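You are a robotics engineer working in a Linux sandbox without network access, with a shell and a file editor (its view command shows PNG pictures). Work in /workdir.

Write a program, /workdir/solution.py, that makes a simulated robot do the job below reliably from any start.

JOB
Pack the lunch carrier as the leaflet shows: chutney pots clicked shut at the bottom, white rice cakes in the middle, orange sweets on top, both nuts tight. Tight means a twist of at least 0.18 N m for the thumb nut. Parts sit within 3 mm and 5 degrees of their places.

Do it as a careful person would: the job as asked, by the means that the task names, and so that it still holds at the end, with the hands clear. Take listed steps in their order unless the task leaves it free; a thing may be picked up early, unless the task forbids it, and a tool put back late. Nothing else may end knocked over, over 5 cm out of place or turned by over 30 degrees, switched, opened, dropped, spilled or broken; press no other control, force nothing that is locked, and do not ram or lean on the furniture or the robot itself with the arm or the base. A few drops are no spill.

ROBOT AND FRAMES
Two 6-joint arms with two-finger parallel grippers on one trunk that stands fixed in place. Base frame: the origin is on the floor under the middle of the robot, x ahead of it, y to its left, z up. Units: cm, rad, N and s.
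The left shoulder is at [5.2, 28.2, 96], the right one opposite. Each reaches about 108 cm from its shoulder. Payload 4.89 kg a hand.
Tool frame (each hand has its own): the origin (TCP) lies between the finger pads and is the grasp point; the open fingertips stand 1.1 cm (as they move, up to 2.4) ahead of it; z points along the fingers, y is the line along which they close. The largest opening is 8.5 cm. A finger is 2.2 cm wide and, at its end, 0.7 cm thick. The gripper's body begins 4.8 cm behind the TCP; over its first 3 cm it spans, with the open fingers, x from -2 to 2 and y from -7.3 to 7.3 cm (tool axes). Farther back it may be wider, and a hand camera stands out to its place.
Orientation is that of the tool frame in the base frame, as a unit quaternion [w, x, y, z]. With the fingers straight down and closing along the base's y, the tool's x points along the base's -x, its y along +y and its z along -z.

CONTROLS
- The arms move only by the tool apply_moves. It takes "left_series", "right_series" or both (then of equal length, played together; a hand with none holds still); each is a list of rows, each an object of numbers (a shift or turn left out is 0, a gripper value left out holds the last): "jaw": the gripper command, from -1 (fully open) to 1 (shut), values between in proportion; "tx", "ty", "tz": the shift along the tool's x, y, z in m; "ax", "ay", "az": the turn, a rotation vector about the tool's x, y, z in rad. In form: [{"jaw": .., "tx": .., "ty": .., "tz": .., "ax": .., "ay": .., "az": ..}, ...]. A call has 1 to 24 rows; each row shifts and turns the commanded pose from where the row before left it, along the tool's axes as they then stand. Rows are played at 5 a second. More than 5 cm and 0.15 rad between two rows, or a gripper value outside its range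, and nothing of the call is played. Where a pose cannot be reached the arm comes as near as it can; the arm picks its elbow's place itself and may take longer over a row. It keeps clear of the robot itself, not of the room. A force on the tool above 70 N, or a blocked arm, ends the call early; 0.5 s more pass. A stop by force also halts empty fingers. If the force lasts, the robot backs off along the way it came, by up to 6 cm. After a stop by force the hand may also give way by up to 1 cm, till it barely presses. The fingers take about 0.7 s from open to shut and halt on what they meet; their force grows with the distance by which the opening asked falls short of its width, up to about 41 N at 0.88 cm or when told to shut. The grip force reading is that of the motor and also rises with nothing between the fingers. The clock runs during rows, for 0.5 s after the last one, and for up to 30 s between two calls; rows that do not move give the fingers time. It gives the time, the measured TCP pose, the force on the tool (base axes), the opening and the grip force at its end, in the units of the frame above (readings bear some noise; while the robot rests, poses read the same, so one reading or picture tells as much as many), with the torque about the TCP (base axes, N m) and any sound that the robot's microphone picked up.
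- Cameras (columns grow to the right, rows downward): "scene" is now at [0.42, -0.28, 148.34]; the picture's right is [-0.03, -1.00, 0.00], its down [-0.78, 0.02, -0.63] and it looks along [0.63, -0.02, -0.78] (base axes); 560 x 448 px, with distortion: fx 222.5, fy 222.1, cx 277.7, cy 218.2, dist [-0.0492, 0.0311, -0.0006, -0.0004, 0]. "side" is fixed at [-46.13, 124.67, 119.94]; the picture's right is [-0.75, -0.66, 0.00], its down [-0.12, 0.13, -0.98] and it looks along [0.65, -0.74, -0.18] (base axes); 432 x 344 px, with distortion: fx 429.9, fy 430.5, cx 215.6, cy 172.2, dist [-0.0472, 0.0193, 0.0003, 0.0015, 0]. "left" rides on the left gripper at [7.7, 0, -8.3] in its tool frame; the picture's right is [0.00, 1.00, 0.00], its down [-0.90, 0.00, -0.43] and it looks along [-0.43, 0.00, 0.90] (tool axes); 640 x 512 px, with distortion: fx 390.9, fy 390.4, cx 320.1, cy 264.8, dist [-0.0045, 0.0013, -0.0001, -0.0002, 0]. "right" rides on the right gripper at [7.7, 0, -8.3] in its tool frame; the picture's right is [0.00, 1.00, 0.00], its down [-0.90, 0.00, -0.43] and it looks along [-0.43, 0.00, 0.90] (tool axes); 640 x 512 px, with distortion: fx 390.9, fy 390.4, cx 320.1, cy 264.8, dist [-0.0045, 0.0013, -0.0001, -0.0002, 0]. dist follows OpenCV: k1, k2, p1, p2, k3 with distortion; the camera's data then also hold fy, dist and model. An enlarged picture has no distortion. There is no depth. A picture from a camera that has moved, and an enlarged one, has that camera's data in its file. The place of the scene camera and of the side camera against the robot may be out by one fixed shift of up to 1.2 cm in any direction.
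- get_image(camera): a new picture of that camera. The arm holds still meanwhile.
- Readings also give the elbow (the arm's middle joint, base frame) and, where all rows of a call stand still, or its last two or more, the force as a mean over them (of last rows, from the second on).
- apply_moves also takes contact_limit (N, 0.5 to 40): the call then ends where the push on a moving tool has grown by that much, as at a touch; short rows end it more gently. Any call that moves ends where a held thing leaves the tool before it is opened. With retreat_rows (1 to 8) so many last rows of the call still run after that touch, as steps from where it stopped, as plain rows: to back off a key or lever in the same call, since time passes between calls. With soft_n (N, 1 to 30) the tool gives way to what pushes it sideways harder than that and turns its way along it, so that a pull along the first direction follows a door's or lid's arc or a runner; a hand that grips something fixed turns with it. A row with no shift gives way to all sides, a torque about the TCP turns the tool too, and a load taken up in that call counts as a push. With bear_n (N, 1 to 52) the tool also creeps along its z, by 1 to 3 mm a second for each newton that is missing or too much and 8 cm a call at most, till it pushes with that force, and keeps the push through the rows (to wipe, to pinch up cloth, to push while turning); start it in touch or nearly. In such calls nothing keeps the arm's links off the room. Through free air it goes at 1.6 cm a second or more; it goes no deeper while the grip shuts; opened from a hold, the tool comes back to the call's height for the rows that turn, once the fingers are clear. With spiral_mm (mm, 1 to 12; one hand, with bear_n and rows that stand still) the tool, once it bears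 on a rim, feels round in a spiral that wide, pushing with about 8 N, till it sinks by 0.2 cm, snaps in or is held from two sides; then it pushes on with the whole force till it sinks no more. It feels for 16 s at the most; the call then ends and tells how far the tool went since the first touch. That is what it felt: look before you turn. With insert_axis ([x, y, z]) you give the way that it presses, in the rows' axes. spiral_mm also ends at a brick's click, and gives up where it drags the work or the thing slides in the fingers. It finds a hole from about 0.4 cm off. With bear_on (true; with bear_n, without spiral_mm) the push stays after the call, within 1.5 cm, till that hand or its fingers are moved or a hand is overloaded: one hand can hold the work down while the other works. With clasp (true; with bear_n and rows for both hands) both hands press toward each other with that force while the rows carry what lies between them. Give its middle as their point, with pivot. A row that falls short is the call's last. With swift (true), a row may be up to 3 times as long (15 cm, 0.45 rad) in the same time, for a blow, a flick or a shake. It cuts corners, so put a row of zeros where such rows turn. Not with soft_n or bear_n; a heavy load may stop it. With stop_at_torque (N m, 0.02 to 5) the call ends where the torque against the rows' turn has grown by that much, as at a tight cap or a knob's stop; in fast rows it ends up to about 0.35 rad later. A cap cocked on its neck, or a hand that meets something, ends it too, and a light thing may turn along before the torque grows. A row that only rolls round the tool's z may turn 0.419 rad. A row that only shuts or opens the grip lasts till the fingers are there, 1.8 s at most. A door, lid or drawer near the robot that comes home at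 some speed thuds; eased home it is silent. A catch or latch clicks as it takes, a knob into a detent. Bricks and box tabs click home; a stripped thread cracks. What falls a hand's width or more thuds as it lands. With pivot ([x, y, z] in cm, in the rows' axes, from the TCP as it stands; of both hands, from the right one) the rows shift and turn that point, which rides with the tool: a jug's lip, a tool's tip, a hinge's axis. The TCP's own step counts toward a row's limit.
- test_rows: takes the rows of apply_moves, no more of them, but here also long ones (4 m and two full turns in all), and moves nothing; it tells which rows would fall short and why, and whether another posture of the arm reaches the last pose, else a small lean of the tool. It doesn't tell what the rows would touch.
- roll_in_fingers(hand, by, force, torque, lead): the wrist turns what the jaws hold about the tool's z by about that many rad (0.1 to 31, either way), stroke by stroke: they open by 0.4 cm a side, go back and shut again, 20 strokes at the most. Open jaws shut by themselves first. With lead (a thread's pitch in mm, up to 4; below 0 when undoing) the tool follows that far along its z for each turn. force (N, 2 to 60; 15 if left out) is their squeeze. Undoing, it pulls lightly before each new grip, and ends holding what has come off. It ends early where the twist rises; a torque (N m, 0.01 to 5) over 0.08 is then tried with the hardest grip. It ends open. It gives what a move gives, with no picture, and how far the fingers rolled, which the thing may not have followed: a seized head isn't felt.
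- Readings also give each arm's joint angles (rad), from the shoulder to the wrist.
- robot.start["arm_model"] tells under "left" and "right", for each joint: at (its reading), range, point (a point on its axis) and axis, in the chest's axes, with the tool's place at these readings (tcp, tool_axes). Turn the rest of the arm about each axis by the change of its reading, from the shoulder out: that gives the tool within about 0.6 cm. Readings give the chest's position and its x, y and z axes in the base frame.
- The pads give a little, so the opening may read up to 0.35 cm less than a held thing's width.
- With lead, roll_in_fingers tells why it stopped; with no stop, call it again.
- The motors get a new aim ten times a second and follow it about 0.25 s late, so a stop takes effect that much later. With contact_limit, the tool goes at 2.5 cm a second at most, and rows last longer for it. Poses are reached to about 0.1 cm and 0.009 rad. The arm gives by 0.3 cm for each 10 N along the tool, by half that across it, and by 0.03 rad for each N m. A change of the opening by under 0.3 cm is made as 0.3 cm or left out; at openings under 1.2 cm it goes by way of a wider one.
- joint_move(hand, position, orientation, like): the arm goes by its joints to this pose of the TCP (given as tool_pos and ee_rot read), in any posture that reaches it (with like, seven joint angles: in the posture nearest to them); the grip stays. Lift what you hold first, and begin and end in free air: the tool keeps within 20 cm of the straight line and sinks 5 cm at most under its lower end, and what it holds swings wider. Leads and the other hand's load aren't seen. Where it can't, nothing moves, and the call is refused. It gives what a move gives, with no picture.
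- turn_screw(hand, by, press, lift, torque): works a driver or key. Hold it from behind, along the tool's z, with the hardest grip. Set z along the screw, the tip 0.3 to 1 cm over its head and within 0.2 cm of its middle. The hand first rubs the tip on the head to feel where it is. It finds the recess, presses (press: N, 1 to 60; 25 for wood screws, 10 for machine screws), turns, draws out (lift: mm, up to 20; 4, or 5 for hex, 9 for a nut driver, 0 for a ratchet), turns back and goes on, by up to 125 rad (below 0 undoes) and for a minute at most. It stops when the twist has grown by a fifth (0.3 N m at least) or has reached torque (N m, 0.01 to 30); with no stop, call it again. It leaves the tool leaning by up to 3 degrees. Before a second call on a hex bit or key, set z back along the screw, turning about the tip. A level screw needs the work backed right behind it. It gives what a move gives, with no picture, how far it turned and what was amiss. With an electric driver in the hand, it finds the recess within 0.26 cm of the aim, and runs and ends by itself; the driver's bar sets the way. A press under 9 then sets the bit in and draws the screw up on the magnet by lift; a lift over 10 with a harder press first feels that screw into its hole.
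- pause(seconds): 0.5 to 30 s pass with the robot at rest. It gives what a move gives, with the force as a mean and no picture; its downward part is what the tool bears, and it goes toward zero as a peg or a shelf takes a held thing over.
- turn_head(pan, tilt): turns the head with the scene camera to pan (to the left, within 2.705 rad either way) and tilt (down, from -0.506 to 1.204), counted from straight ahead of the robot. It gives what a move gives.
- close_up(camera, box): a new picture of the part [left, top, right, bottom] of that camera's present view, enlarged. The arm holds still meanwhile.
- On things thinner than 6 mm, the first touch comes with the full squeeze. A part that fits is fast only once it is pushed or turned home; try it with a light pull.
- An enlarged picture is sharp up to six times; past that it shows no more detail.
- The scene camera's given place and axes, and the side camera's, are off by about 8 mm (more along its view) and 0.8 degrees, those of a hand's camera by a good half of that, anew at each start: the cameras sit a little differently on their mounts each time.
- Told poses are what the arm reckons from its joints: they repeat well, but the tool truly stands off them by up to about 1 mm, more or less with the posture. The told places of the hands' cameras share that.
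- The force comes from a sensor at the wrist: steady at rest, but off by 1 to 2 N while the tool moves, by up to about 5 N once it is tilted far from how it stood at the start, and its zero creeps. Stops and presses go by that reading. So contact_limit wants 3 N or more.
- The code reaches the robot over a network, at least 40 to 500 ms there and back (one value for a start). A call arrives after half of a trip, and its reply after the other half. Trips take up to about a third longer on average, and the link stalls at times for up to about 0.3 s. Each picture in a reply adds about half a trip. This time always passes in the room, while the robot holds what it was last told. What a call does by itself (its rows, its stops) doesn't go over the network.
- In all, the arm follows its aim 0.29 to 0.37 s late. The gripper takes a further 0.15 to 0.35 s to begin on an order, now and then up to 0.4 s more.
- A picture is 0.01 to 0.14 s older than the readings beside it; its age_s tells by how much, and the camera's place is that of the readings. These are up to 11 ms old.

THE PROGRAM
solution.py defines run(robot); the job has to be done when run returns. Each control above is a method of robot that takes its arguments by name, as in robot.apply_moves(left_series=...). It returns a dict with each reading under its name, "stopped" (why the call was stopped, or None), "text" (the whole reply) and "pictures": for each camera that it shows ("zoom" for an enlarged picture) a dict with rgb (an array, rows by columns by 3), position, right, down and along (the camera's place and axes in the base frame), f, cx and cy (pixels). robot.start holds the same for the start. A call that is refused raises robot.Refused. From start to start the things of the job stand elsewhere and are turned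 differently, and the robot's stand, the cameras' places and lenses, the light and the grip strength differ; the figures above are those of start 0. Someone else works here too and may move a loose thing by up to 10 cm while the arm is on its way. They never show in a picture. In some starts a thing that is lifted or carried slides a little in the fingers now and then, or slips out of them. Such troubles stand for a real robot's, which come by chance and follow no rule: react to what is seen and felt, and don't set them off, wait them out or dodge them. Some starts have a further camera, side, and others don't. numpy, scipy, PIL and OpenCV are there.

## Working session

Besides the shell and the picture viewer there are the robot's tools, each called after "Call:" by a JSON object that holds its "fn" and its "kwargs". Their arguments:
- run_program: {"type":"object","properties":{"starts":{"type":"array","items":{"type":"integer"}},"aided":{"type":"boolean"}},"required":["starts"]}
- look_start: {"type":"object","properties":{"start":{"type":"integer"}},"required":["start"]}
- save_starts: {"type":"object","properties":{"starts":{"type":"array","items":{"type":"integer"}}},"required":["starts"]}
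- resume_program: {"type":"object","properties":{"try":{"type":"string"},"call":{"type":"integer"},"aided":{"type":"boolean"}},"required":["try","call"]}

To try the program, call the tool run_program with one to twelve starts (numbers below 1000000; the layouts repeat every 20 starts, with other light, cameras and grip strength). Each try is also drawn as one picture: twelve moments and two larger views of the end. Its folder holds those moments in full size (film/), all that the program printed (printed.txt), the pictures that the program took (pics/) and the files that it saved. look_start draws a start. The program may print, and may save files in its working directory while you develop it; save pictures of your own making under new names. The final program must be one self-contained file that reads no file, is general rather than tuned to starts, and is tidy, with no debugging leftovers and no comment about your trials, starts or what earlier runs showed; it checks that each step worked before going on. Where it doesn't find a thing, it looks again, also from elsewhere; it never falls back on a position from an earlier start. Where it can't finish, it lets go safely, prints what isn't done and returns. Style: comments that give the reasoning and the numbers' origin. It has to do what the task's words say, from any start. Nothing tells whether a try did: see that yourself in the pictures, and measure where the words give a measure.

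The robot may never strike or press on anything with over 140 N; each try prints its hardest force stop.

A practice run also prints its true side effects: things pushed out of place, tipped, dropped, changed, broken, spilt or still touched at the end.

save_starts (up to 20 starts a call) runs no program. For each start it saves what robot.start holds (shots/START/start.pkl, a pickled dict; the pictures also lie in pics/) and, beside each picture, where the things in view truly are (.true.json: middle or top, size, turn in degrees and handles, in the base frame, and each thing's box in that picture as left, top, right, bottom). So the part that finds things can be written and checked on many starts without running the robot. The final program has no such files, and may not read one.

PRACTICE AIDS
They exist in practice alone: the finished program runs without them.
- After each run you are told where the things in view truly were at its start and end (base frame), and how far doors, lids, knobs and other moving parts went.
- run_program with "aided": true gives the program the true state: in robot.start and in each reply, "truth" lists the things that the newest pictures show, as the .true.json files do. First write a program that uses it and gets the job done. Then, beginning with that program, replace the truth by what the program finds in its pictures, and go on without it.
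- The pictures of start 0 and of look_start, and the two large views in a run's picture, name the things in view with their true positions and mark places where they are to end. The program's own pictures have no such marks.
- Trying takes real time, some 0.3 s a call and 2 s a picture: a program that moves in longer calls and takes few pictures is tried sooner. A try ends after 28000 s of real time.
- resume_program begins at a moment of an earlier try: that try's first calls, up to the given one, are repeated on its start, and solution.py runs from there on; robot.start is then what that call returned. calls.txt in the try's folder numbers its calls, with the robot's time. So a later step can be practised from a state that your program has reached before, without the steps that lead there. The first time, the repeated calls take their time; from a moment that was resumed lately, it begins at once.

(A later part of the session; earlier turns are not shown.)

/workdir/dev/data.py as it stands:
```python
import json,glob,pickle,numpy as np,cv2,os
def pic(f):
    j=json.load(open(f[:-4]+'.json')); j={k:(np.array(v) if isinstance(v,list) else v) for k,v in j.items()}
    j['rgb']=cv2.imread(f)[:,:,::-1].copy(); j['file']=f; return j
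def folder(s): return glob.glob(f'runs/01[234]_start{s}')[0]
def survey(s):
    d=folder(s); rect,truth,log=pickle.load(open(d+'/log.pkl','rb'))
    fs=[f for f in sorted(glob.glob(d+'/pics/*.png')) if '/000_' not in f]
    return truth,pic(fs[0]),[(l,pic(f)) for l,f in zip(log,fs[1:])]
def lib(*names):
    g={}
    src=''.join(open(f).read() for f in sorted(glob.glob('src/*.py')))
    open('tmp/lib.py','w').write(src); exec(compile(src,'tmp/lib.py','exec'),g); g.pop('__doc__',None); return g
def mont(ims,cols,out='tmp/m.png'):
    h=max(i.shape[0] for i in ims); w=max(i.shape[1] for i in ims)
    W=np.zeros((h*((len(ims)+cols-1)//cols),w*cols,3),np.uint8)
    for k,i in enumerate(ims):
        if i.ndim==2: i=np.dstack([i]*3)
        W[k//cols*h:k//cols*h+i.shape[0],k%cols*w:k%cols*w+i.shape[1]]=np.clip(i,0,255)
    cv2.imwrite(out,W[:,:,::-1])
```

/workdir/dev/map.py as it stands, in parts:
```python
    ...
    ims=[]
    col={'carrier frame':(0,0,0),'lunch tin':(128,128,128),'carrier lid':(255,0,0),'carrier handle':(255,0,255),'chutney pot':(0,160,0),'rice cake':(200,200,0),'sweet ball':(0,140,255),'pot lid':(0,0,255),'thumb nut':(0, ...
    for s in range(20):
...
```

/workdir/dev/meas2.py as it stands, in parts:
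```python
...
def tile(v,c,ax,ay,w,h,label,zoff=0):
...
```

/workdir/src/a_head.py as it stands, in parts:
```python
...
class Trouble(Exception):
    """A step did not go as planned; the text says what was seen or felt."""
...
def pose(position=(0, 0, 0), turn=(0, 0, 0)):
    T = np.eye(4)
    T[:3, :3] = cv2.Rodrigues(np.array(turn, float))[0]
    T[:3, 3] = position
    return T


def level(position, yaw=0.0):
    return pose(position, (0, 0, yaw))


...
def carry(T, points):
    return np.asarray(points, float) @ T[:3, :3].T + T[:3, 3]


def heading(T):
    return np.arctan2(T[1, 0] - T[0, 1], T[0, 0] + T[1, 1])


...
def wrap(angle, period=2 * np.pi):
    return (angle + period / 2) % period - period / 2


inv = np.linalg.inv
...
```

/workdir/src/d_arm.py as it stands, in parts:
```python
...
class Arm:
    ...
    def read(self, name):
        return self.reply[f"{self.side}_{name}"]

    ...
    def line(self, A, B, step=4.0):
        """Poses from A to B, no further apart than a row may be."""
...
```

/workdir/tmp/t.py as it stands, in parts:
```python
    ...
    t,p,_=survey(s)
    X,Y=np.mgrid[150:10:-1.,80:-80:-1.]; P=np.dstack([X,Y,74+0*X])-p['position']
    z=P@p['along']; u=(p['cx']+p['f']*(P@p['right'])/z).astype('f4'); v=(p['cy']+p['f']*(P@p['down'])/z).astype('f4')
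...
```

View /workdir/tmp/m.png

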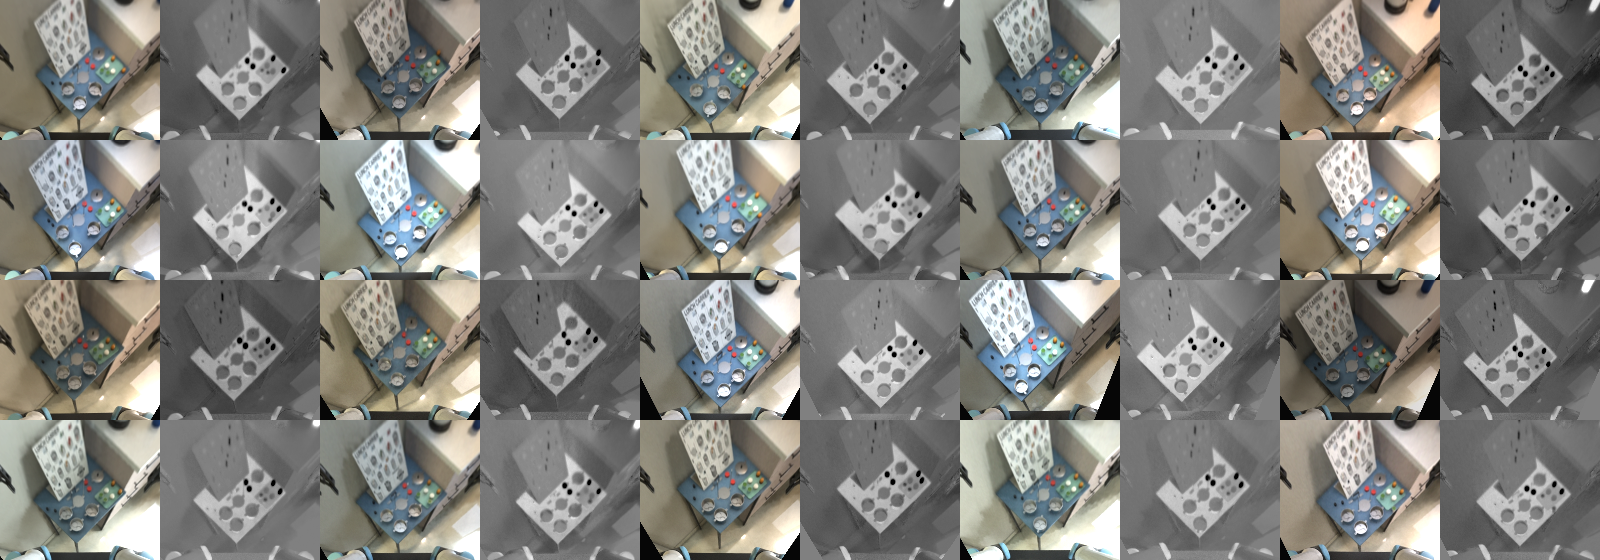

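```bash
cd /workdir && cat > src/b_parts.py <<'E'


# ---------------------------------------------------------------- shapes of the things
# Sizes are those of the real parts, measured in close-up pictures. Each part's origin is the
# middle of its underside, with x along the line of the two rods.

def ring(radius, z, x=0.0, y=0.0, span=(0, 360), count=32):
    angle = np.radians(np.linspace(*span, count + 1))
    return np.column_stack([x + radius * np.cos(angle), y + radius * np.sin(angle), np.full(count + 1, z)])


def stroke(*corners, count=8):
    return np.vstack([np.linspace(a, b, count, endpoint=False) for a, b in zip(corners, corners[1:])] + [corners[-1]])


def both_ends(*lines):
    return [line * flip for line in lines for flip in ((1, 1, 1), (-1, -1, 1))]


def turned(*profile, x=0.0):
    """Points on a round body with this profile of (radius, height)."""
    return np.vstack([ring(radius, z, x, count=48) for radius, z in profile])


def eyelets(outer, z):
    return both_ends(ring(outer, z, ROD_X, span=(-110, 110), count=20), ring(0.38, z, ROD_X, count=16))


def block(top, radius=0.0, half=(0, 0), at=(0, 0), bottom=0.0):
    """An upright prism over a rectangle that is widened by radius: so also a cylinder."""
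    return (*at, *half, radius, bottom, top)


def depth_outside(blocks, points):
    """Signed distance of points from the nearest of some blocks; flat points ignore height."""
    blocks, points = np.array(blocks), points[..., None, :]
    over = np.abs(points[..., :2] - blocks[:, :2]) - blocks[:, 2:4]
    x, y = over[..., 0], over[..., 1]
    side = np.hypot(np.maximum(x, 0), np.maximum(y, 0)) + np.minimum(np.maximum(x, y), 0) - blocks[:, 4]
    if points.shape[-1] == 2:
        return side.min(-1)
    up = np.maximum(points[..., 2] - blocks[:, 6], blocks[:, 5] - points[..., 2])
    return (np.hypot(np.maximum(side, 0), np.maximum(up, 0)) + np.minimum(np.maximum(side, up), 0)).min(-1)


class Kind:
    """blocks: its bulk. lines: its sharp edges. bodies: its convex pieces, whose outline depends
    on the view. colour, at the height patch_z and within the outline of patch, marks it from afar.
    period: the turn after which it looks the same (0 if round)."""

    def __init__(self, name, count, blocks, colour, patch_z, lines=(), bodies=(), patch=None, period=0.0):
        self.name, self.count, self.blocks, self.lines, self.bodies = name, count, blocks, lines, bodies
        self.colour, self.patch_z, self.patch, self.period = colour, patch_z, patch or blocks, period
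        self.height = max(b[6] for b in blocks)
        self.radius = max(np.hypot(abs(b[0]) + b[2], abs(b[1]) + b[3]) + b[4] for b in blocks)


ROD_X, ROD_TOP = 7.4, 14.9
WELL_Y, FLOOR = 3.0, 0.4        # a tin's two wells; the floor's height in a tin and in the tray

FRAME = Kind(
    "frame", 1, [block(0.6, 6.0), block(0.6, half=(8.35, 1.0))] + [block(ROD_TOP, 0.3, at=(x, 0)) for x in (ROD_X, -ROD_X)],
    "grey", 0.6, period=np.pi,
    lines=both_ends(ring(6.0, 0.6, span=(12, 168)),
                    stroke((6.1, -1, 0.6), (8.35, -1, 0.6), (8.35, 1, 0.6), (6.1, 1, 0.6))),
    bodies=both_ends(turned((0.3, 12.5), (0.3, 14.8), (0.2, ROD_TOP), x=ROD_X)))
TIN = Kind(
    "tin", 3, [block(4.4, 6.2), block(3.8, 1.0, half=(ROD_X, 0), bottom=3.4)], "grey", 4.3, period=np.pi,
    lines=both_ends(ring(6.22, 4.4, span=(10, 170)), ring(2.6, 0.8, y=WELL_Y, count=16)) + eyelets(1.0, 3.8))
LID = Kind(
    "carrier lid", 1, [block(1.0, 6.25), block(0.8, 1.0, half=(ROD_X, 0)), block(2.4, 0.78)], "grey", 0.7, period=np.pi,
    lines=both_ends(ring(6.25, 0.68, span=(10, 170))) + eyelets(1.0, 0.8),
    bodies=[turned((0.78, 1.1), (0.78, 2.2), (0.58, 2.4))])
HANDLE = Kind(
    "handle", 1, [block(0.4, 1.05, half=(ROD_X, 0)), block(5.3, half=(3.7, 1.0))], "grey", 0.4, period=np.pi,
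    patch=[block(0.4, 1.0, half=(1.4, 0), at=(x, 0)) for x in (6, -6)],
    lines=eyelets(1.1, 0.4) + both_ends(stroke((3.8, 1, 0.4), (6.6, 1, 0.4)), stroke((6.6, -1, 0.4), (3.8, -1, 0.4))),
    bodies=[turned((0.65, -3.4), (0.65, 3.4), x=4.45)[:, ::-1]])
POT = Kind("chutney pot", 2, [block(2.7, 2.0)], "chutney", 2.5, lines=[ring(2.0, 2.7, count=48), ring(1.85, 2.7, count=48)])
CAP = Kind("pot lid", 2, [block(1.2, 2.3)], "red", 0.7, bodies=[turned((2.3, 0), (2.3, 1.2))])
CAKE = Kind("rice cake", 2, [block(2.4, 2.38)], "white", 1.5,
            bodies=[turned((2.0, 0), (2.38, 0.7), (2.38, 1.7), (2.0, 2.4))])
SWEET = Kind("sweet", 2, [block(3.3, 2.08)], "orange", 1.7,
             bodies=[turned((1.6, 0), (2.08, 1.5), (1.49, 2.44), (1.1, 2.9), (0.59, 3.2), (0.1, 3.3))])
NUT = Kind("thumb nut", 2, [block(1.9, 1.3)], "black", 1.3, bodies=[turned((0.8, 0), (1.3, 0.6), (1.3, 1.7), (1.1, 1.9))])
TRAY = Kind(
    "tray", 1, [block(FLOOR, 1.5, half=(11, 7.5))] + [block(1.2, 0.45, half=(11.5, 0), at=(0, y)) for y in (8.55, -8.55)]
    + [block(1.2, 0.45, half=(0, 8), at=(x, 0)) for x in (12.05, -12.05)], "not blue", 1.2, period=np.pi,
    lines=both_ends(stroke((10.5, 9, 1.2), (-10.5, 9, 1.2), count=24), stroke((12.5, -7, 1.2), (12.5, 7, 1.2), count=24)))
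# The leaflet is a board that leans back on a stand; its bulk is modelled as a flight of steps.
LEAFLET = Kind(
    "leaflet", 1, [block(26.6 * k / 12, half=(21, 9.5 - 7.35 * (k - 0.5) / 12), at=(0, 9.5 + 7.35 * (k - 0.5) / 12))
                   for k in range(1, 13)], "grey", 0.0, period=2 * np.pi, patch=[block(0, half=(21, 5), at=(0, 5))],
    lines=[stroke((-21, 14.7, 26.6), (-21, 0, 0), (21, 0, 0), (21, 14.7, 26.6), count=32)])
KINDS = [LEAFLET, TRAY, TIN, FRAME, LID, HANDLE, CAP, SWEET, CAKE, POT, NUT]


class Part:
    def __init__(self, kind, T):
        self.kind, self.T = kind, T

    def distance(self, points):
        return depth_outside(self.kind.blocks, carry(inv(self.T), points))


# ---------------------------------------------------------------- shape of the hand

def beads(a, b, radius):
    """A bar from a to b as a row of spheres (x, y, z, radius)."""
    count = int(np.linalg.norm(np.subtract(b, a)) / max(radius, 0.6)) + 2
    return np.column_stack([np.linspace(a, b, count), np.full(count, radius)])


def fingertip(width):
    """How far the tips stand ahead of the TCP: the fingers swing on links of 5.7 cm."""
    return np.sqrt(5.715 ** 2 - (width / 2 - 0.49) ** 2) - 3.25


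def hand_spheres(width):
    """The gripper at this opening in its tool frame: pads, their holders, links, body, camera."""
    y, z = width / 2, fingertip(width)
    knuckle = (0, np.interp(width, (0, 5.4), (5.6, 6.3)), -6.6 - 0.28 * width)
    finger = np.vstack(
        [beads((x, y + 0.35, z - 0.3), (x, y + 0.35, z - 3.5), 0.37) for x in (-0.8, 0, 0.8)]
        + [beads((x, y + 0.9, z - 1.05), (x, y + 0.9, z - 4), 0.42) for x in (-0.4, 0.4)]
        + [beads((x, y + 0.7, z - 4.45), (x, 1.3, -8), 0.7) for x in (-1.15, 0, 1.15)]
        + [beads((-0.75, y + 2.5, z - 5.05), (0.75, y + 2.5, z - 5.05), 0.7),
           beads((0, y + 2.4, z - 5.3), knuckle, 0.9), beads((0, 0.5, -7), (0, 2.5, -8.5), 2.1)])
    return np.vstack([finger, finger * (1, -1, 1, 1), beads((0, 0, -12.5), (0, 0, -25), 4.3),
                      beads((-4, 0, -9.5), (-4, 0, -11), 2.0), [(8, 0, -10.05, 2.2)]])
E
cat > src/c_vision.py <<'E'


# ---------------------------------------------------------------- pictures

def ramp(value, zero, one):
    return np.clip((value - zero) / (one - zero), 0, 1)


class Camera:
    def __init__(self):
        self.mount = np.eye(4)      # how it truly sits, against what is told
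        self.table_tint = None      # log(R/G) and log(B/G) of the table top, as it sees them


class View:
    """A picture with its geometry. For a hand's camera, hand holds the gripper's spheres."""

    def __init__(self, picture, camera, hand=()):
        self.camera = camera
        self.told = pose(picture["position"], Rotation.from_matrix(
            np.column_stack([picture["right"], picture["down"], picture["along"]])).as_rotvec())
        self.focal = np.array([picture["f"], picture.get("fy", picture["f"])])
        self.centre = np.array([picture["cx"], picture["cy"]]) - 0.5    # told from the pixel's corner
        self.bend = picture.get("dist", (0, 0))[:2]
        self.rgb = picture["rgb"]
        self.free = np.zeros(self.rgb.shape[:2], np.uint8)
        self.free[4:-4, 4:-4] = 1
        for *middle, radius in hand:
            x, y, depth = carry(inv(self.T), middle)
            if depth > radius + 1:
                size = self.focal[0] * (radius + 0.12) * np.linalg.norm((x, y, depth)) / depth ** 2
                cv2.circle(self.free, np.int32(self.project(middle)).tolist(), int(size), 0, -1)

    @property
    def T(self):
        return self.told @ self.camera.mount

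    def project(self, points):
        seen = carry(inv(self.T), points)
        flat = np.clip(seen[..., :2] / np.maximum(seen[..., 2:], 0.01), -9, 9)
        r2 = np.minimum((flat ** 2).sum(-1, keepdims=True), 3)
        return flat * (1 + self.bend[0] * r2 + self.bend[1] * r2 ** 2) * self.focal + self.centre

    @staticmethod
    def sample(image, pixels, how=cv2.INTER_LINEAR):
        return cv2.remap(image, pixels.astype(np.float32), None, how)

    def shows(self, pixels):
        return self.sample(self.free, pixels, cv2.INTER_NEAREST) > 0

    def tint(self):
        logs = np.log(cv2.GaussianBlur(self.rgb.astype(np.float32), (0, 0), 1.2) + 3)
        return logs[..., ::2] - logs[..., 1:2]

    def likeness(self, colour):
        """How well each pixel has this colour, 0 to 1. Tints count from the blue table's, which
        takes out the camera's colour cast; a neutral grey is then about 0.2 redder."""
        red, blue = np.moveaxis(self.tint() - self.camera.table_tint, -1, 0)
        light = cv2.blur(self.rgb.mean(2, dtype=np.float32), (3, 3))
        bare = (np.hypot(red, blue) < 0.12) & (self.free > 0)
        light /= np.median(light[bare] if bare.sum() > 500 else light)
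        grey = ramp(red, 0.06, 0.16) * ramp(red, 0.6, 0.45) * ramp(blue, -0.7, -0.5)
        return {"grey": lambda: grey,
                "white": lambda: grey * ramp(light, 1.0, 1.4),
                "black": lambda: grey * ramp(light, 1.5, 1.1),
                "red": lambda: ramp(red, 0.5, 0.8) * ramp(blue, -0.7, -0.5),
                "orange": lambda: ramp(red, 0.3, 0.5) * ramp(blue, -0.45, -0.65),
                "chutney": lambda: ramp(red, 0.2, 0.1) * ramp(blue, -0.35, -0.65),
                "not blue": lambda: ramp(blue, -0.1, -0.25)}[colour]()


def plan_grid(middle, reach, z, cell):
    """Level points round middle; rows run along y and columns along x."""
    steps = np.arange(-int(reach / cell), int(reach / cell) + 1) * cell
    x, y = np.meshgrid(middle[0] + steps, middle[1] + steps)
    return np.dstack([x, y, np.full_like(x, z)])


def mosaic(views, grid, layer):
    """Mean of layer(view) over the views that show each point of the grid, and where any does."""
    total, count = 0, 0
    for view in views:
        pixels = view.project(grid)
        shown = view.shows(pixels)
        total, count = total + view.sample(layer(view), pixels) * shown, count + shown
    return (total / np.maximum(count, 1)).astype(np.float32), count > 0


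def find_table(views, z):
    """The table top, as the rectangle round the largest blue area in front of the robot."""
    grid = plan_grid((85, 0), 65, z, 0.5)
    blue, shown = mosaic(views, grid, lambda view: view.tint() @ np.float32((-1, 1)))
    room, top = np.percentile(blue[shown], (30, 96))
    mask = cv2.morphologyEx(np.uint8(shown & (blue > (room + top) / 2)), cv2.MORPH_OPEN, np.ones((2, 2)))
    count, labels, stats, _ = cv2.connectedComponentsWithStats(cv2.dilate(mask, np.ones((7, 7))))
    if count < 2 or top - room < 0.2:
        raise Trouble("no table in sight")
    points = grid[(labels == 1 + stats[1:, cv2.CC_STAT_AREA].argmax()) & (mask > 0)]
    middle, size, degrees = cv2.minAreaRect(np.float32(points[:, :2]))
    slab = block(0, half=np.divide(size, 2), bottom=-z)
    return Part(Kind("table", 1, [slab], None, 0), level((*middle, z), np.radians(degrees)))


def learn_table_tint(views, table):
    """More than a third of the top lies bare, and that is the bluest of what is on it."""
    grid = plan_grid(table.T[:2, 3], table.kind.radius, table.T[2, 3], 0.5)
    on_top = table.distance(grid) < 0.01
    tints = np.vstack([view.sample(view.tint(), view.project(grid))[on_top & view.shows(view.project(grid))]
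                       for view in views])
    blue = tints[:, 1] - tints[:, 0]
    return np.median(tints[blue > np.percentile(blue, 60)], axis=0)


def propose(kind, views, table, count):
    """Rough poses at which the kind's colour fills its outline and ends there, best first."""
    cell = 0.4 if kind.radius > 3 else 0.25
    grid = plan_grid(table.T[:2, 3], table.kind.radius + 2, table.T[2, 3] + kind.patch_z, cell)
    likeness, _ = mosaic(views, grid, lambda view: view.likeness(kind.colour))
    around = plan_grid((0, 0), kind.radius + 1, 0, cell)
    yaws = np.arange(0, max(kind.period, 1e-3), 0.7 / kind.radius)
    best, best_yaw = np.zeros(likeness.shape), np.zeros(likeness.shape)
    for yaw in yaws:
        outside = depth_outside(kind.patch, carry(level((0, 0, 0), -yaw), around)[..., :2])
        inner, outer = (outside < 0) & (outside > -1.5), (outside > 0) & (outside < 1)
        score = cv2.filter2D(likeness, -1, np.float32(inner / inner.sum() - outer / outer.sum()))
        best_yaw[score > best] = yaw
        best = np.maximum(best, score)
    best[table.distance(grid) > kind.patch_z + 0.01] = 0
    found = []
    while len(found) < count and best.max() > 0.15:
        at = np.unravel_index(best.argmax(), best.shape)
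        found.append((best[at], level((*grid[at][:2], table.T[2, 3]), best_yaw[at])))
        best[np.linalg.norm(grid - grid[at], axis=2) < min(kind.radius, 4)] = 0
    return found


def outline(part, view, others):
    """The part's edge points that the view shows, in the part's frame, with their pixels and
    the edges' normals in the picture."""
    lines = list(part.kind.lines)
    for body in part.kind.bodies:
        pixels = view.project(carry(part.T, body))
        order = cv2.convexHull(np.float32(pixels), returnPoints=False).ravel()
        order = np.r_[order, order[0]]
        way = np.r_[0, np.cumsum(np.linalg.norm(np.diff(pixels[order], axis=0), axis=1))]
        even = np.linspace(0, way[-1], 33 if part.kind.lines else 81)
        lines.append(np.column_stack([np.interp(even, way, axis) for axis in body[order].T]))
    points = np.vstack([line[1:-1] for line in lines])
    ahead = np.vstack([line[2:] - line[:-2] for line in lines])
    placed = carry(part.T, points)
    pixels = view.project(placed)
    normals = (view.project(carry(part.T, points + 0.01 * ahead)) - pixels)[:, ::-1] * (1, -1)
    normals /= np.linalg.norm(normals, axis=1, keepdims=True) + 1e-12
    shown = view.shows(pixels[None])[0]
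    sight = view.T[:3, 3] - placed
    sight /= np.linalg.norm(sight, axis=1, keepdims=True)
    rays = placed[:, None] + sight[:, None] * np.arange(0.5, 18, 0.5)[:, None]
    for other in others:
        near = np.linalg.norm(rays[..., :2] - other.T[:2, 3], axis=2).min(1) < other.kind.radius
        if other is not part and (near & shown).any():
            shown[near] &= other.distance(rays[near]).min(1) > 0.1
    return points[shown], pixels[shown], normals[shown]


STEP = 0.25     # pixels between the samples across an edge


def edge_strength(view, pixels, normals, reach):
    """Change of colour per pixel across each edge point, at offsets within reach; the change
    along the edge is taken off, so that grain and crossing edges count for little."""
    offsets = np.arange(-int(reach / STEP) - 2, int(reach / STEP) + 3) * STEP
    across = pixels[:, None] + offsets[:, None] * normals[:, None]
    left, middle, right = (view.sample(view.detail, across + side * normals[:, None, ::-1] * (1, -1), cv2.INTER_CUBIC)
                           for side in (-1, 0, 1))
    colour = (left + middle + right) / 3
    strength = np.linalg.norm(colour[:, 4:] - colour[:, :-4], axis=2)
    return offsets[2:-2], strength, np.linalg.norm(right - left, axis=2)[:, 2:-2] / 2


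def nearest_edges(view, pixels, normals, reach):
    """Offset of the best edge within reach of each point, and whether there is one."""
    offsets, strength, along = edge_strength(view, pixels, normals, reach)
    inner = strength[:, 1:-1]
    peak = (inner >= strength[:, :-2]) & (inner > strength[:, 2:]) & (inner > 2.5 + 2 * along[:, 1:-1])
    at = (peak * np.sqrt(inner) / (1 + (offsets[1:-1] / reach) ** 2)).argmax(1) + 1
    before, here, after = (strength[np.arange(len(at)), at + k] for k in (-1, 0, 1))
    return offsets[at] + STEP * (after - before) / np.maximum(4 * here - 2 * before - 2 * after, 1e-3), peak.any(1)


def sensitivity(part, view, points, normals):
    """Pixels that each point moves along its normal for a shift and turn of the part, and of
    the camera, each in its own frame."""
    between = inv(view.T) @ part.T
    seen = carry(between, points)
    slope = np.column_stack([normals, -(normals * seen[:, :2]).sum(1) / seen[:, 2]]) * view.focal[0] / seen[:, 2:]
    own = slope @ between[:3, :3]
    return np.hstack([own, np.cross(points, own)]), -np.hstack([slope, np.cross(seen, slope)])


def adjust(parts, views, freedom, reaches, others=(), cameras=()):
    """Robust least squares that draws the parts' edges onto those in the pictures. freedom is
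    the spread expected of a part's shift and turn; the cameras named get their mounts fitted too."""
    spread = np.r_[np.tile(freedom, len(parts)), np.tile((0.5, 0.5, 0.5, 0.02, 0.02, 0.02), len(cameras))]
    total = np.zeros(len(spread))
    for reach in reaches:
        rows, misses = [np.zeros((0, len(spread)))], [np.zeros(0)]
        for (i, part), view in itertools.product(enumerate(parts), views):
            points, pixels, normals = outline(part, view, others)
            if len(points):
                offsets, found = nearest_edges(view, pixels, normals, reach)
                row = np.zeros((found.sum(), len(spread) // 6, 6))
                row[:, i], of_camera = sensitivity(part, view, points[found], normals[found])
                if view.camera in cameras:
                    row[:, len(parts) + cameras.index(view.camera)] = of_camera
                rows.append(row.reshape(-1, len(spread)) * spread)
                misses.append(offsets[found])
        rows, misses, change = np.vstack(rows), np.concatenate(misses), np.zeros(len(spread))
        for _ in range(6):
            weighted = rows.T / (1 + (3 * (rows @ change - misses) / reach) ** 2)
            change = np.linalg.solve(weighted @ rows + np.eye(len(spread)), weighted @ misses - total)
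        total += change
        twists = (change * spread).reshape(-1, 2, 3)
        for part, twist in zip(parts, twists):
            part.T = part.T @ pose(*twist)
        for camera, twist in zip(cameras, twists[len(parts):]):
            camera.mount = camera.mount @ pose(*twist)


def agreement(part, views, others=()):
    """The share of the part's visible edges that the pictures bear out."""
    hits = []
    for view in views:
        points, pixels, normals = outline(part, view, others)
        if len(points):
            scale = view.focal[0] / np.linalg.norm(view.T[:3, 3] - part.T[:3, 3])
            hits.extend(nearest_edges(view, pixels, normals, 0.9 + 0.04 * scale)[1])
    return np.sum(hits) / max(len(hits), 20)
E
python3 - <<'E'
import re
p='/workdir/src/c_vision.py'; s=open(p).read()
s=s.replace('''        self.free = np.zeros(self.rgb.shape[:2], np.uint8)
''','''        # Edges are sought in brightness and two colour differences; these weigh more, as shadows lack them.
        mix = np.float32([[1 / 3, -1.5, -0.75], [1 / 3, 0, 1.5], [1 / 3, 1.5, -0.75]])
        self.detail = cv2.GaussianBlur(self.rgb.astype(np.float32) @ mix, (0, 0), 0.7)
        self.free = np.zeros(self.rgb.shape[:2], np.uint8)
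''')
open(p,'w').write(s)
E
cat > dev/t_cal.py <<'E'
import sys,time; sys.path.insert(0,'dev')
from data import *
globals().update(lib())
np.set_printoptions(precision=2,suppress=True,linewidth=200)
NAME={'frame':'carrier frame','tin':'lunch tin','handle':'carrier handle','sweet':'sweet ball'}
def load(s):
    truth,sc,L=survey(s); cams={'left':Camera(),'right':Camera()}; V=[]
    for l,p in L:
        h=hand_spheres(8.5); h[:,:3]=carry(l[2],h[:,:3]); v=View(p,cams[l[1]],h); v.tag=l[0]; v.side=l[1]; v.file=p['file']; V.append(v)
    return truth,View(sc,Camera()),cams,V
def err(part,truth):
    T=[t for t in truth if t['name']==NAME.get(part.kind.name,part.kind.name)]
    if not T: return np.r_[part.T[:3,3],np.degrees(heading(part.T))]
    t=min(T,key=lambda t:np.linalg.norm(t['centre'][:2]-part.T[:2,3]))
    return np.r_[part.T[:3,3]-[*t['centre'][:2],t['foot_top_z'][0]],np.degrees(wrap(heading(part.T)-np.radians(t['yaw']),part.kind.period)) if part.kind.period else 0]
def draw(v,parts,k=1.5,others=()):
    im=cv2.resize(v.rgb,None,fx=k,fy=k,interpolation=cv2.INTER_CUBIC); m=cv2.resize(v.free,None,fx=k,fy=k); im[m==0,0]=im[m==0,0]//2+50
    for p in parts:
        _,px,n=outline(p,v,others)
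        if len(px):
            for q,ok in zip(px,nearest_edges(v,px,n,1.5)[1]): cv2.circle(im,np.int32((q+.5)*k).tolist(),0 if k<2 else 1,(0,255,0) if ok else (255,0,255),-1)
    return im
if __name__=='__main__':
  for s in map(int,sys.argv[1:]):
    truth,sc,cams,V=load(s); t0=time.time()
    table=find_table([sc],75.); high=[v for v in V if v.tag=='high']
    for c in cams.values(): c.table_tint=learn_table_tint([v for v in high if v.camera is c],table)
    pr=propose(TIN,high,table,5); tins=[Part(TIN,T) for _,T in pr[:3]]
    cs=list(cams.values())
    adjust(tins,high,(1,1,2,0,0,.2),(12,9,6,4,3,2),cameras=cs)
    adjust(tins,[v for v in V if v.tag!='low'],(1,1,2,0,0,.2),(6,4,3,2,1.5,1.5),cameras=cs)
    z=np.mean([t.T[2,3] for t in tins]); tb=find_table(high,z)
    print(s,np.array([p[0] for p in pr]),'z %.2f'%z,'xy',np.array([err(t,truth)[:2] for t in tins]).ravel(),'q',np.array([agreement(t,V) for t in tins]),*[c.mount[:3,3] for c in cs],'%.1fs'%(time.time()-t0))
    print('    ',*[np.r_[t.T[:2,3],np.degrees(heading(t.T)),t.kind.blocks[0][2:4]].round(1) for t in(table,tb)],*[c.table_tint for c in cs])
    pickle.dump((z,[(c.mount,c.table_tint) for c in cs]),open(f'tmp/cal{s}.pkl','wb'))
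  mont([draw(V[i],tins,1) for i in(0,2,5,12,14,17)],3)
E
python3 dev/t_cal.py 0 1 2
```

```text
0 [0.74 0.69 0.67 0.53 0.35] z 74.02 xy [-0.02 -0.01 -0.03 -0.03  0.05 -0.06] q [0.88 0.8  0.84] [ 0.16 -0.1  -0.21] [0.03 0.12 0.38] 1.1s
     [77.5 -2.5 44.  31.  36.4] [79.1 -3.1 45.3 31.  36.4] [-0.31  0.21] [-0.26  0.18]
1 [0.67 0.62 0.53 0.53 0.37] z 74.00 xy [-0.04  0.01 -0.02  0.04  0.01  0.02] q [0.83 0.86 0.35] [0.29 0.44 0.59] [-0.12 -0.25  0.38] 1.5s
     [79.  -2.7 44.  31.2 36.9] [78.9 -2.9 45.  30.8 36.2] [-0.24  0.15] [-0.12  0.09]
2 [0.71 0.59 0.56 0.51 0.35] z 74.00 xy [ 0.04  0.01 -0.05 -0.02  0.    0.03] q [0.8  0.87 0.78] [0.18 0.2  0.85] [ 0.19 -0.26 -0.6 ] 1.1s
     [73.1  7.6 45.  30.6 35.7] [75.5  7.3 44.7 30.8 36.4] [-0.23  0.13] [-0.23  0.12]
```

View /workdir/tmp/m.png

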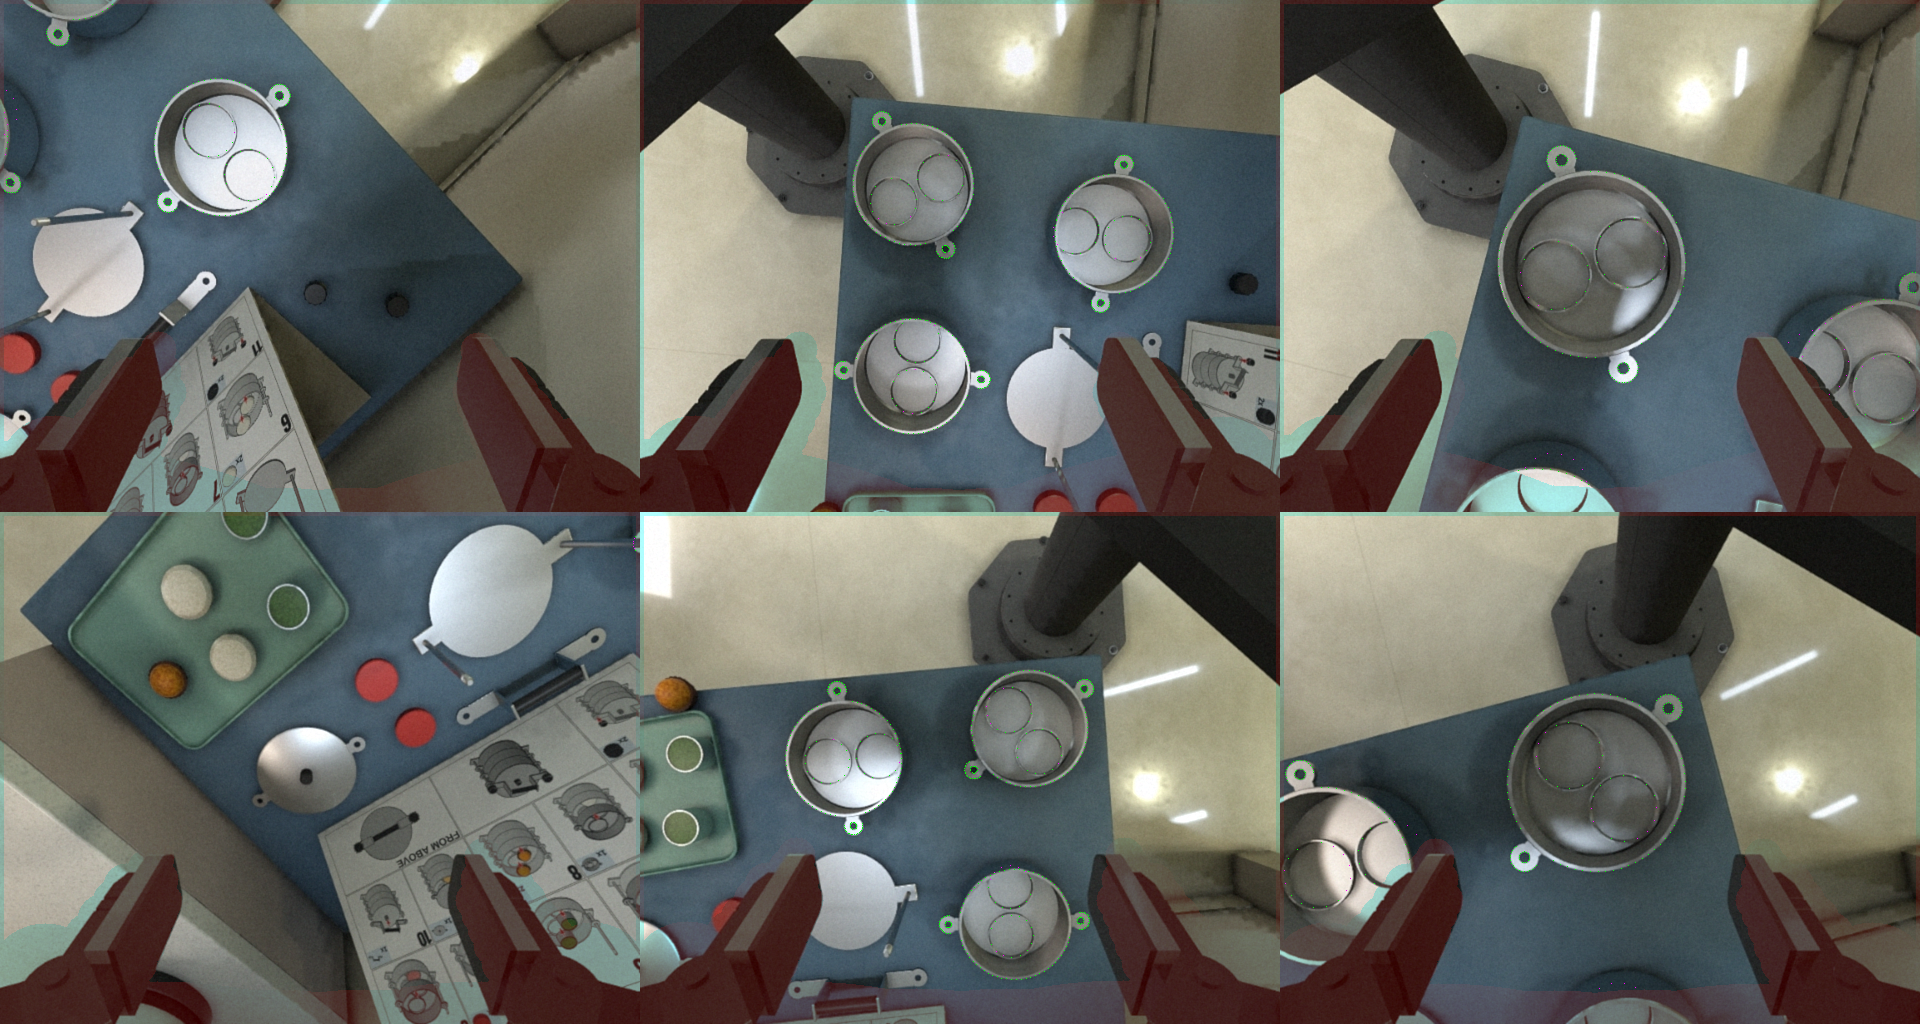

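```bash
cd /workdir && python3 - <<'E'
p='/workdir/src/c_vision.py'; s=open(p).read()
a=s.index("        self.free = np.zeros(self.rgb.shape[:2], np.uint8)"); b=s.index("    @property\n    def T(self)")
s=s[:a]+'''        self.mask_fingers()

    def mask_fingers(self):
        self.free = np.zeros(self.rgb.shape[:2], np.uint8)
        self.free[4:-4, 4:-4] = 1
        for *middle, radius in self.fingers:
            seen = carry(inv(self.T), middle)
            if radius < 1 and seen[2] > 3:
                size = self.focal[0] * (radius + 0.1) * np.linalg.norm(seen) / seen[2] ** 2
                cv2.circle(self.free, np.int32(self.project(middle)).tolist(), int(size), 0, -1)

'''+s[b:]
s=s.replace("For a hand's camera, hand holds the gripper's spheres.","For a hand's camera, fingers holds the gripper's spheres.").replace("camera, hand=()):\n        self.camera = camera","camera, fingers=()):\n        self.camera, self.fingers = camera, fingers")
s+='''

TRIALS = np.vstack([np.zeros(6), np.random.default_rng(0).uniform(-2, 2, (3000, 6))])


def locate(part, views, freedom, others=()):
    """Fits the part's pose within about twice freedom of the present one; gives the agreement.
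    Least squares alone may settle on a neighbouring edge, so trial poses are scored first."""
    freedom = np.array(freedom, float)
    for scale in (1, 0.35):
        trials = TRIALS * freedom * scale
        score = -0.1 * ((TRIALS * scale * (freedom > 0)) ** 2).sum(1)
        for view in views:
            points, pixels, normals = outline(part, view, others)
            if len(points):
                moved = np.clip(sensitivity(part, view, points, normals)[0] @ trials.T, -60, 60)
                offsets, strength, along = edge_strength(view, pixels, normals, np.abs(moved).max() + 1)
                merit = np.maximum(strength - along - 1, 0)
                slack = 2 * int(moved.std() / 6 / STEP) + 1
                merit = cv2.blur(cv2.dilate(merit / (merit + 8), np.ones((1, slack))), (slack, 1))
                score += np.take_along_axis(merit, np.rint((moved - offsets[0]) / STEP).astype(int), 1).sum(0)
        part.T = part.T @ pose(*trials[score.argmax()].reshape(2, 3))
    adjust([part], views, freedom, (4, 2.5, 1.5), others)
    return agreement(part, views, others)
'''
open(p,'w').write(s)
p='/workdir/dev/t_cal.py'; s=open(p).read()
s=s.replace("    adjust(tins,[v for v in V if","    [v.mask_fingers() for v in V]; tins=[t for t in tins if agreement(t,high)>.6]\n    adjust(tins,[v for v in V if")
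s=s.replace("    print('    ',","    if 0:print('    ',")
open(p,'w').write(s)
E
python3 dev/t_cal.py $(seq 0 19)
cat > dev/t_det.py <<'E'
import sys,time; sys.path.insert(0,'dev')
from t_cal import *
def loadc(s):
    truth,sc,cams,V=load(s); z,c=pickle.load(open(f'tmp/cal{s}.pkl','rb'))
    for cam,(m,t) in zip(cams.values(),c): cam.mount,cam.table_tint=m,t
    [v.mask_fingers() for v in V]
    return truth,V,find_table([v for v in V if v.tag=='high'],z)
if __name__=='__main__':
  for s in map(int,sys.argv[1:]):
    truth,V,table=loadc(s); high=[v for v in V if v.tag=='high']; parts=[]; t0=time.time()
    for k in KINDS:
        out=[];c=[]
        for sc,T in propose(k,high,table,k.count+3):
            p=Part(k,T); q=locate(p,high,(.3,.3,.15,0,0,.05*(k.period>0)),parts); e=err(p,truth)
            c.append((q+sc,p)); out.append('%.2f/%.2f'%(sc,q)+(str(e) if np.hypot(*e[:2])<2 or (k in(TRAY,LEAFLET) and not out) else ''))
        parts+=[p for q,p in sorted(c,key=lambda a:-a[0])[:k.count]]
        print(s,k.name,*out)
    print(time.time()-t0)
  mont([draw(high[i],parts,1.5,parts) for i in(0,3,4,5)],2)
E
python3 dev/t_det.py 0
```

```text
0 [0.74 0.69 0.67 0.49 0.35] z 74.02 xy [-0.02 -0.01 -0.03 -0.03  0.05 -0.06] q [0.87 0.81 0.83] [ 0.16 -0.1  -0.2 ] [0.03 0.12 0.38] 1.1s
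1 [0.67 0.62 0.53 0.52 0.37] z 74.00 xy [-0.03  0.01 -0.03  0.04] q [0.83 0.86] [0.29 0.45 0.58] [-0.11 -0.24  0.38] 1.0s
2 [0.71 0.59 0.56 0.43 0.35] z 73.99 xy [ 0.04  0.02 -0.05 -0.02 -0.    0.03] q [0.8  0.87 0.78] [0.18 0.19 0.85] [ 0.18 -0.26 -0.59] 1.1s
3 [0.74 0.68 0.64 0.45 0.32] z 74.00 xy [ 0.    0.05  0.06 -0.02  0.03  0.03] q [0.88 0.83 0.83] [-0.14  0.24 -0.46] [-0.04 -0.19 -0.71] 1.1s
4 [0.76 0.74 0.72 0.42 0.33] z 74.07 xy [-0.06 -0.06 -0.05 -0.   -0.02 -0.04] q [0.85 0.86 0.76] [0.16 0.01 0.21] [-0.08  0.21 -0.44] 1.1s
5 [0.66 0.48 0.45 0.37 0.32] z 73.96 xy [-0.04  0.   -0.12  0.   -0.06  0.  ] q [0.83 0.84 0.73] [ 0.06 -0.2  -0.37] [ 0.39  0.1  -0.56] 1.1s
6 [0.57 0.53 0.52 0.33 0.29] z 74.01 xy [ 0.01  0.01  0.08 -0.02  0.03 -0.03] q [0.82 0.87 0.88] [ 0.82  0.5  -0.48] [ 0.12  0.22 -1.  ] 1.1s
7 [0.55 0.44 0.43 0.41 0.3 ] z 74.01 xy [-0.03 -0.02  0.04 -0.01  0.03  0.  ] q [0.8  0.84 0.87] [-0.53  0.14 -0.42] [-0.28 -0.09 -0.76] 1.1s
8 [0.69 0.67 0.65 0.45 0.32] z 74.02 xy [-0.08 -0.1  -0.05 -0.06 -0.03  0.  ] q [0.88 0.87 0.84] [-0.2   0.08  0.13] [0.09 0.24 0.3 ] 1.1s
9 [0.72 0.69 0.55 0.42 0.33] z 74.04 xy [ 0.01 -0.    0.01  0.01  0.02 -0.04] q [0.88 0.84 0.86] [ 0.02  0.19 -0.29] [-0.13 -0.08 -0.1 ] 1.1s
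10 [0.66 0.66 0.56 0.39 0.33] z 74.00 xy [-0.04  0.02 -0.04 -0.02 -0.   -0.04] q [0.87 0.82 0.8 ] [ 0.09  0.18 -0.06] [ 0.41 -0.12 -0.49] 1.3s
11 [0.69 0.63 0.61 0.41 0.28] z 73.98 xy [-0.06  0.08 -0.05  0.17 -0.02  0.19] q [0.88 0.76 0.84] [-0.09  0.63 -0.67] [ 0.07  0.19 -0.4 ] 1.1s
12 [0.74 0.7  0.7  0.38 0.34] z 74.01 xy [ 0.02  0.05  0.02  0.1  -0.05  0.11] q [0.88 0.88 0.78] [-0.12 -0.09 -0.05] [-0.38 -0.19 -0.57] 1.1s
13 [0.75 0.75 0.69 0.54 0.38] z 73.97 xy [ 0.03 -0.05  0.1  -0.02 -0.02  0.04] q [0.86 0.85 0.86] [ 0.03  0.1  -0.02] [-0.26 -0.16  0.3 ] 1.0s
14 [0.73 0.68 0.68 0.36 0.32] z 74.00 xy [-0.01  0.04  0.02  0.02 -0.01  0.02] q [0.85 0.79 0.85] [-0.2   0.5  -0.02] [ 0.04 -0.27 -1.4 ] 1.1s
15 [0.89 0.75 0.63 0.61 0.43] z 74.02 xy [ 0.04  0.    0.03  0.02 -0.02 -0.01] q [0.83 0.83 0.88] [-0.51  0.65 -0.28] [-0.39  0.32 -0.02] 1.2s
16 [0.66 0.61 0.6  0.41 0.37] z 74.04 xy [ 0.06 -0.01 -0.    0.06 -0.01  0.05] q [0.87 0.81 0.87] [0.32 0.36 0.66] [ 0.15 -0.14  0.32] 1.1s
17 [0.77 0.69 0.61 0.53 0.29] z 73.90 xy [ 0.07 -0.14  0.02 -0.01  0.02 -0.1 ] q [0.75 0.75 0.71] [-0.02 -0.34 -0.07] [ 0.12  0.06 -0.16] 1.3s
18 [0.61 0.61 0.49 0.41 0.3 ] z 74.00 xy [ 0.01  0.06  0.04  0.06 -0.02  0.03] q [0.84 0.82 0.88] [-0.25 -0.06 -0.53] [ 0.17 -0.43 -0.11] 1.1s
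19 [0.75 0.72 0.72 0.53 0.37] z 74.00 xy [ 0.04 -0.06 -0.02 -0.05  0.02 -0.1 ] q [0.87 0.78 0.84] [0.17 0.24 0.  ] [0.24 0.22 0.85] 1.2s
0 leaflet 0.45/0.20[ 93.18  11.23  73.76 135.03] 0.42/0.97 0.40/0.60 0.39/0.54
0 tray 0.75/0.99[ 80.56 -29.85  73.9  137.65] 0.40/0.37 0.36/0.45 0.31/0.31
0 tin 0.73/0.87[-0.03 -0.03  0.04 -0.42] 0.73/0.88[ 0.04 -0.08  0.03 -0.37] 0.72/0.86[-0.01 -0.03  0.02  0.33] 0.56/0.15 0.41/0.11 0.29/0.10
0 frame 0.79/0.79[ 0.04 -0.04 -0.   -0.35] 0.71/0.27 0.49/0.06 0.38/0.04
0 carrier lid 0.88/0.97[-0.02 -0.05  0.02  0.21] 0.80/0.30 0.51/0.09 0.40/0.07
0 handle 0.76/0.93[-0.03 -0.07  0.03 -0.01] 0.48/0.20 0.41/0.12 0.40/0.18
0 pot lid 0.84/0.87[ 0.04 -0.02  0.03  0.  ] 0.83/0.84[ 0.01 -0.06  0.    0.  ]
0 sweet 0.83/0.71[ 0.09 -0.14 -0.16  0.  ] 0.82/0.64[ 0.02 -0.19 -0.21  0.  ]
0 rice cake 0.89/0.81[ 0.1  -0.15 -0.37  0.  ] 0.88/0.78[ 0.09 -0.11 -0.33  0.  ] 0.42/0.17 0.39/0.46 0.37/0.13
0 chutney pot 0.65/0.90[ 0.04 -0.08  0.05  0.  ] 0.41/0.90[-0.01 -0.08 -0.    0.  ]
0 thumb nut 0.72/0.89[ 0.04  0.01 -0.12  0.  ] 0.72/0.92[-0.01 -0.03 -0.04  0.  ] 0.48/0.37 0.45/0.28 0.44/0.16
11.375467777252197
```

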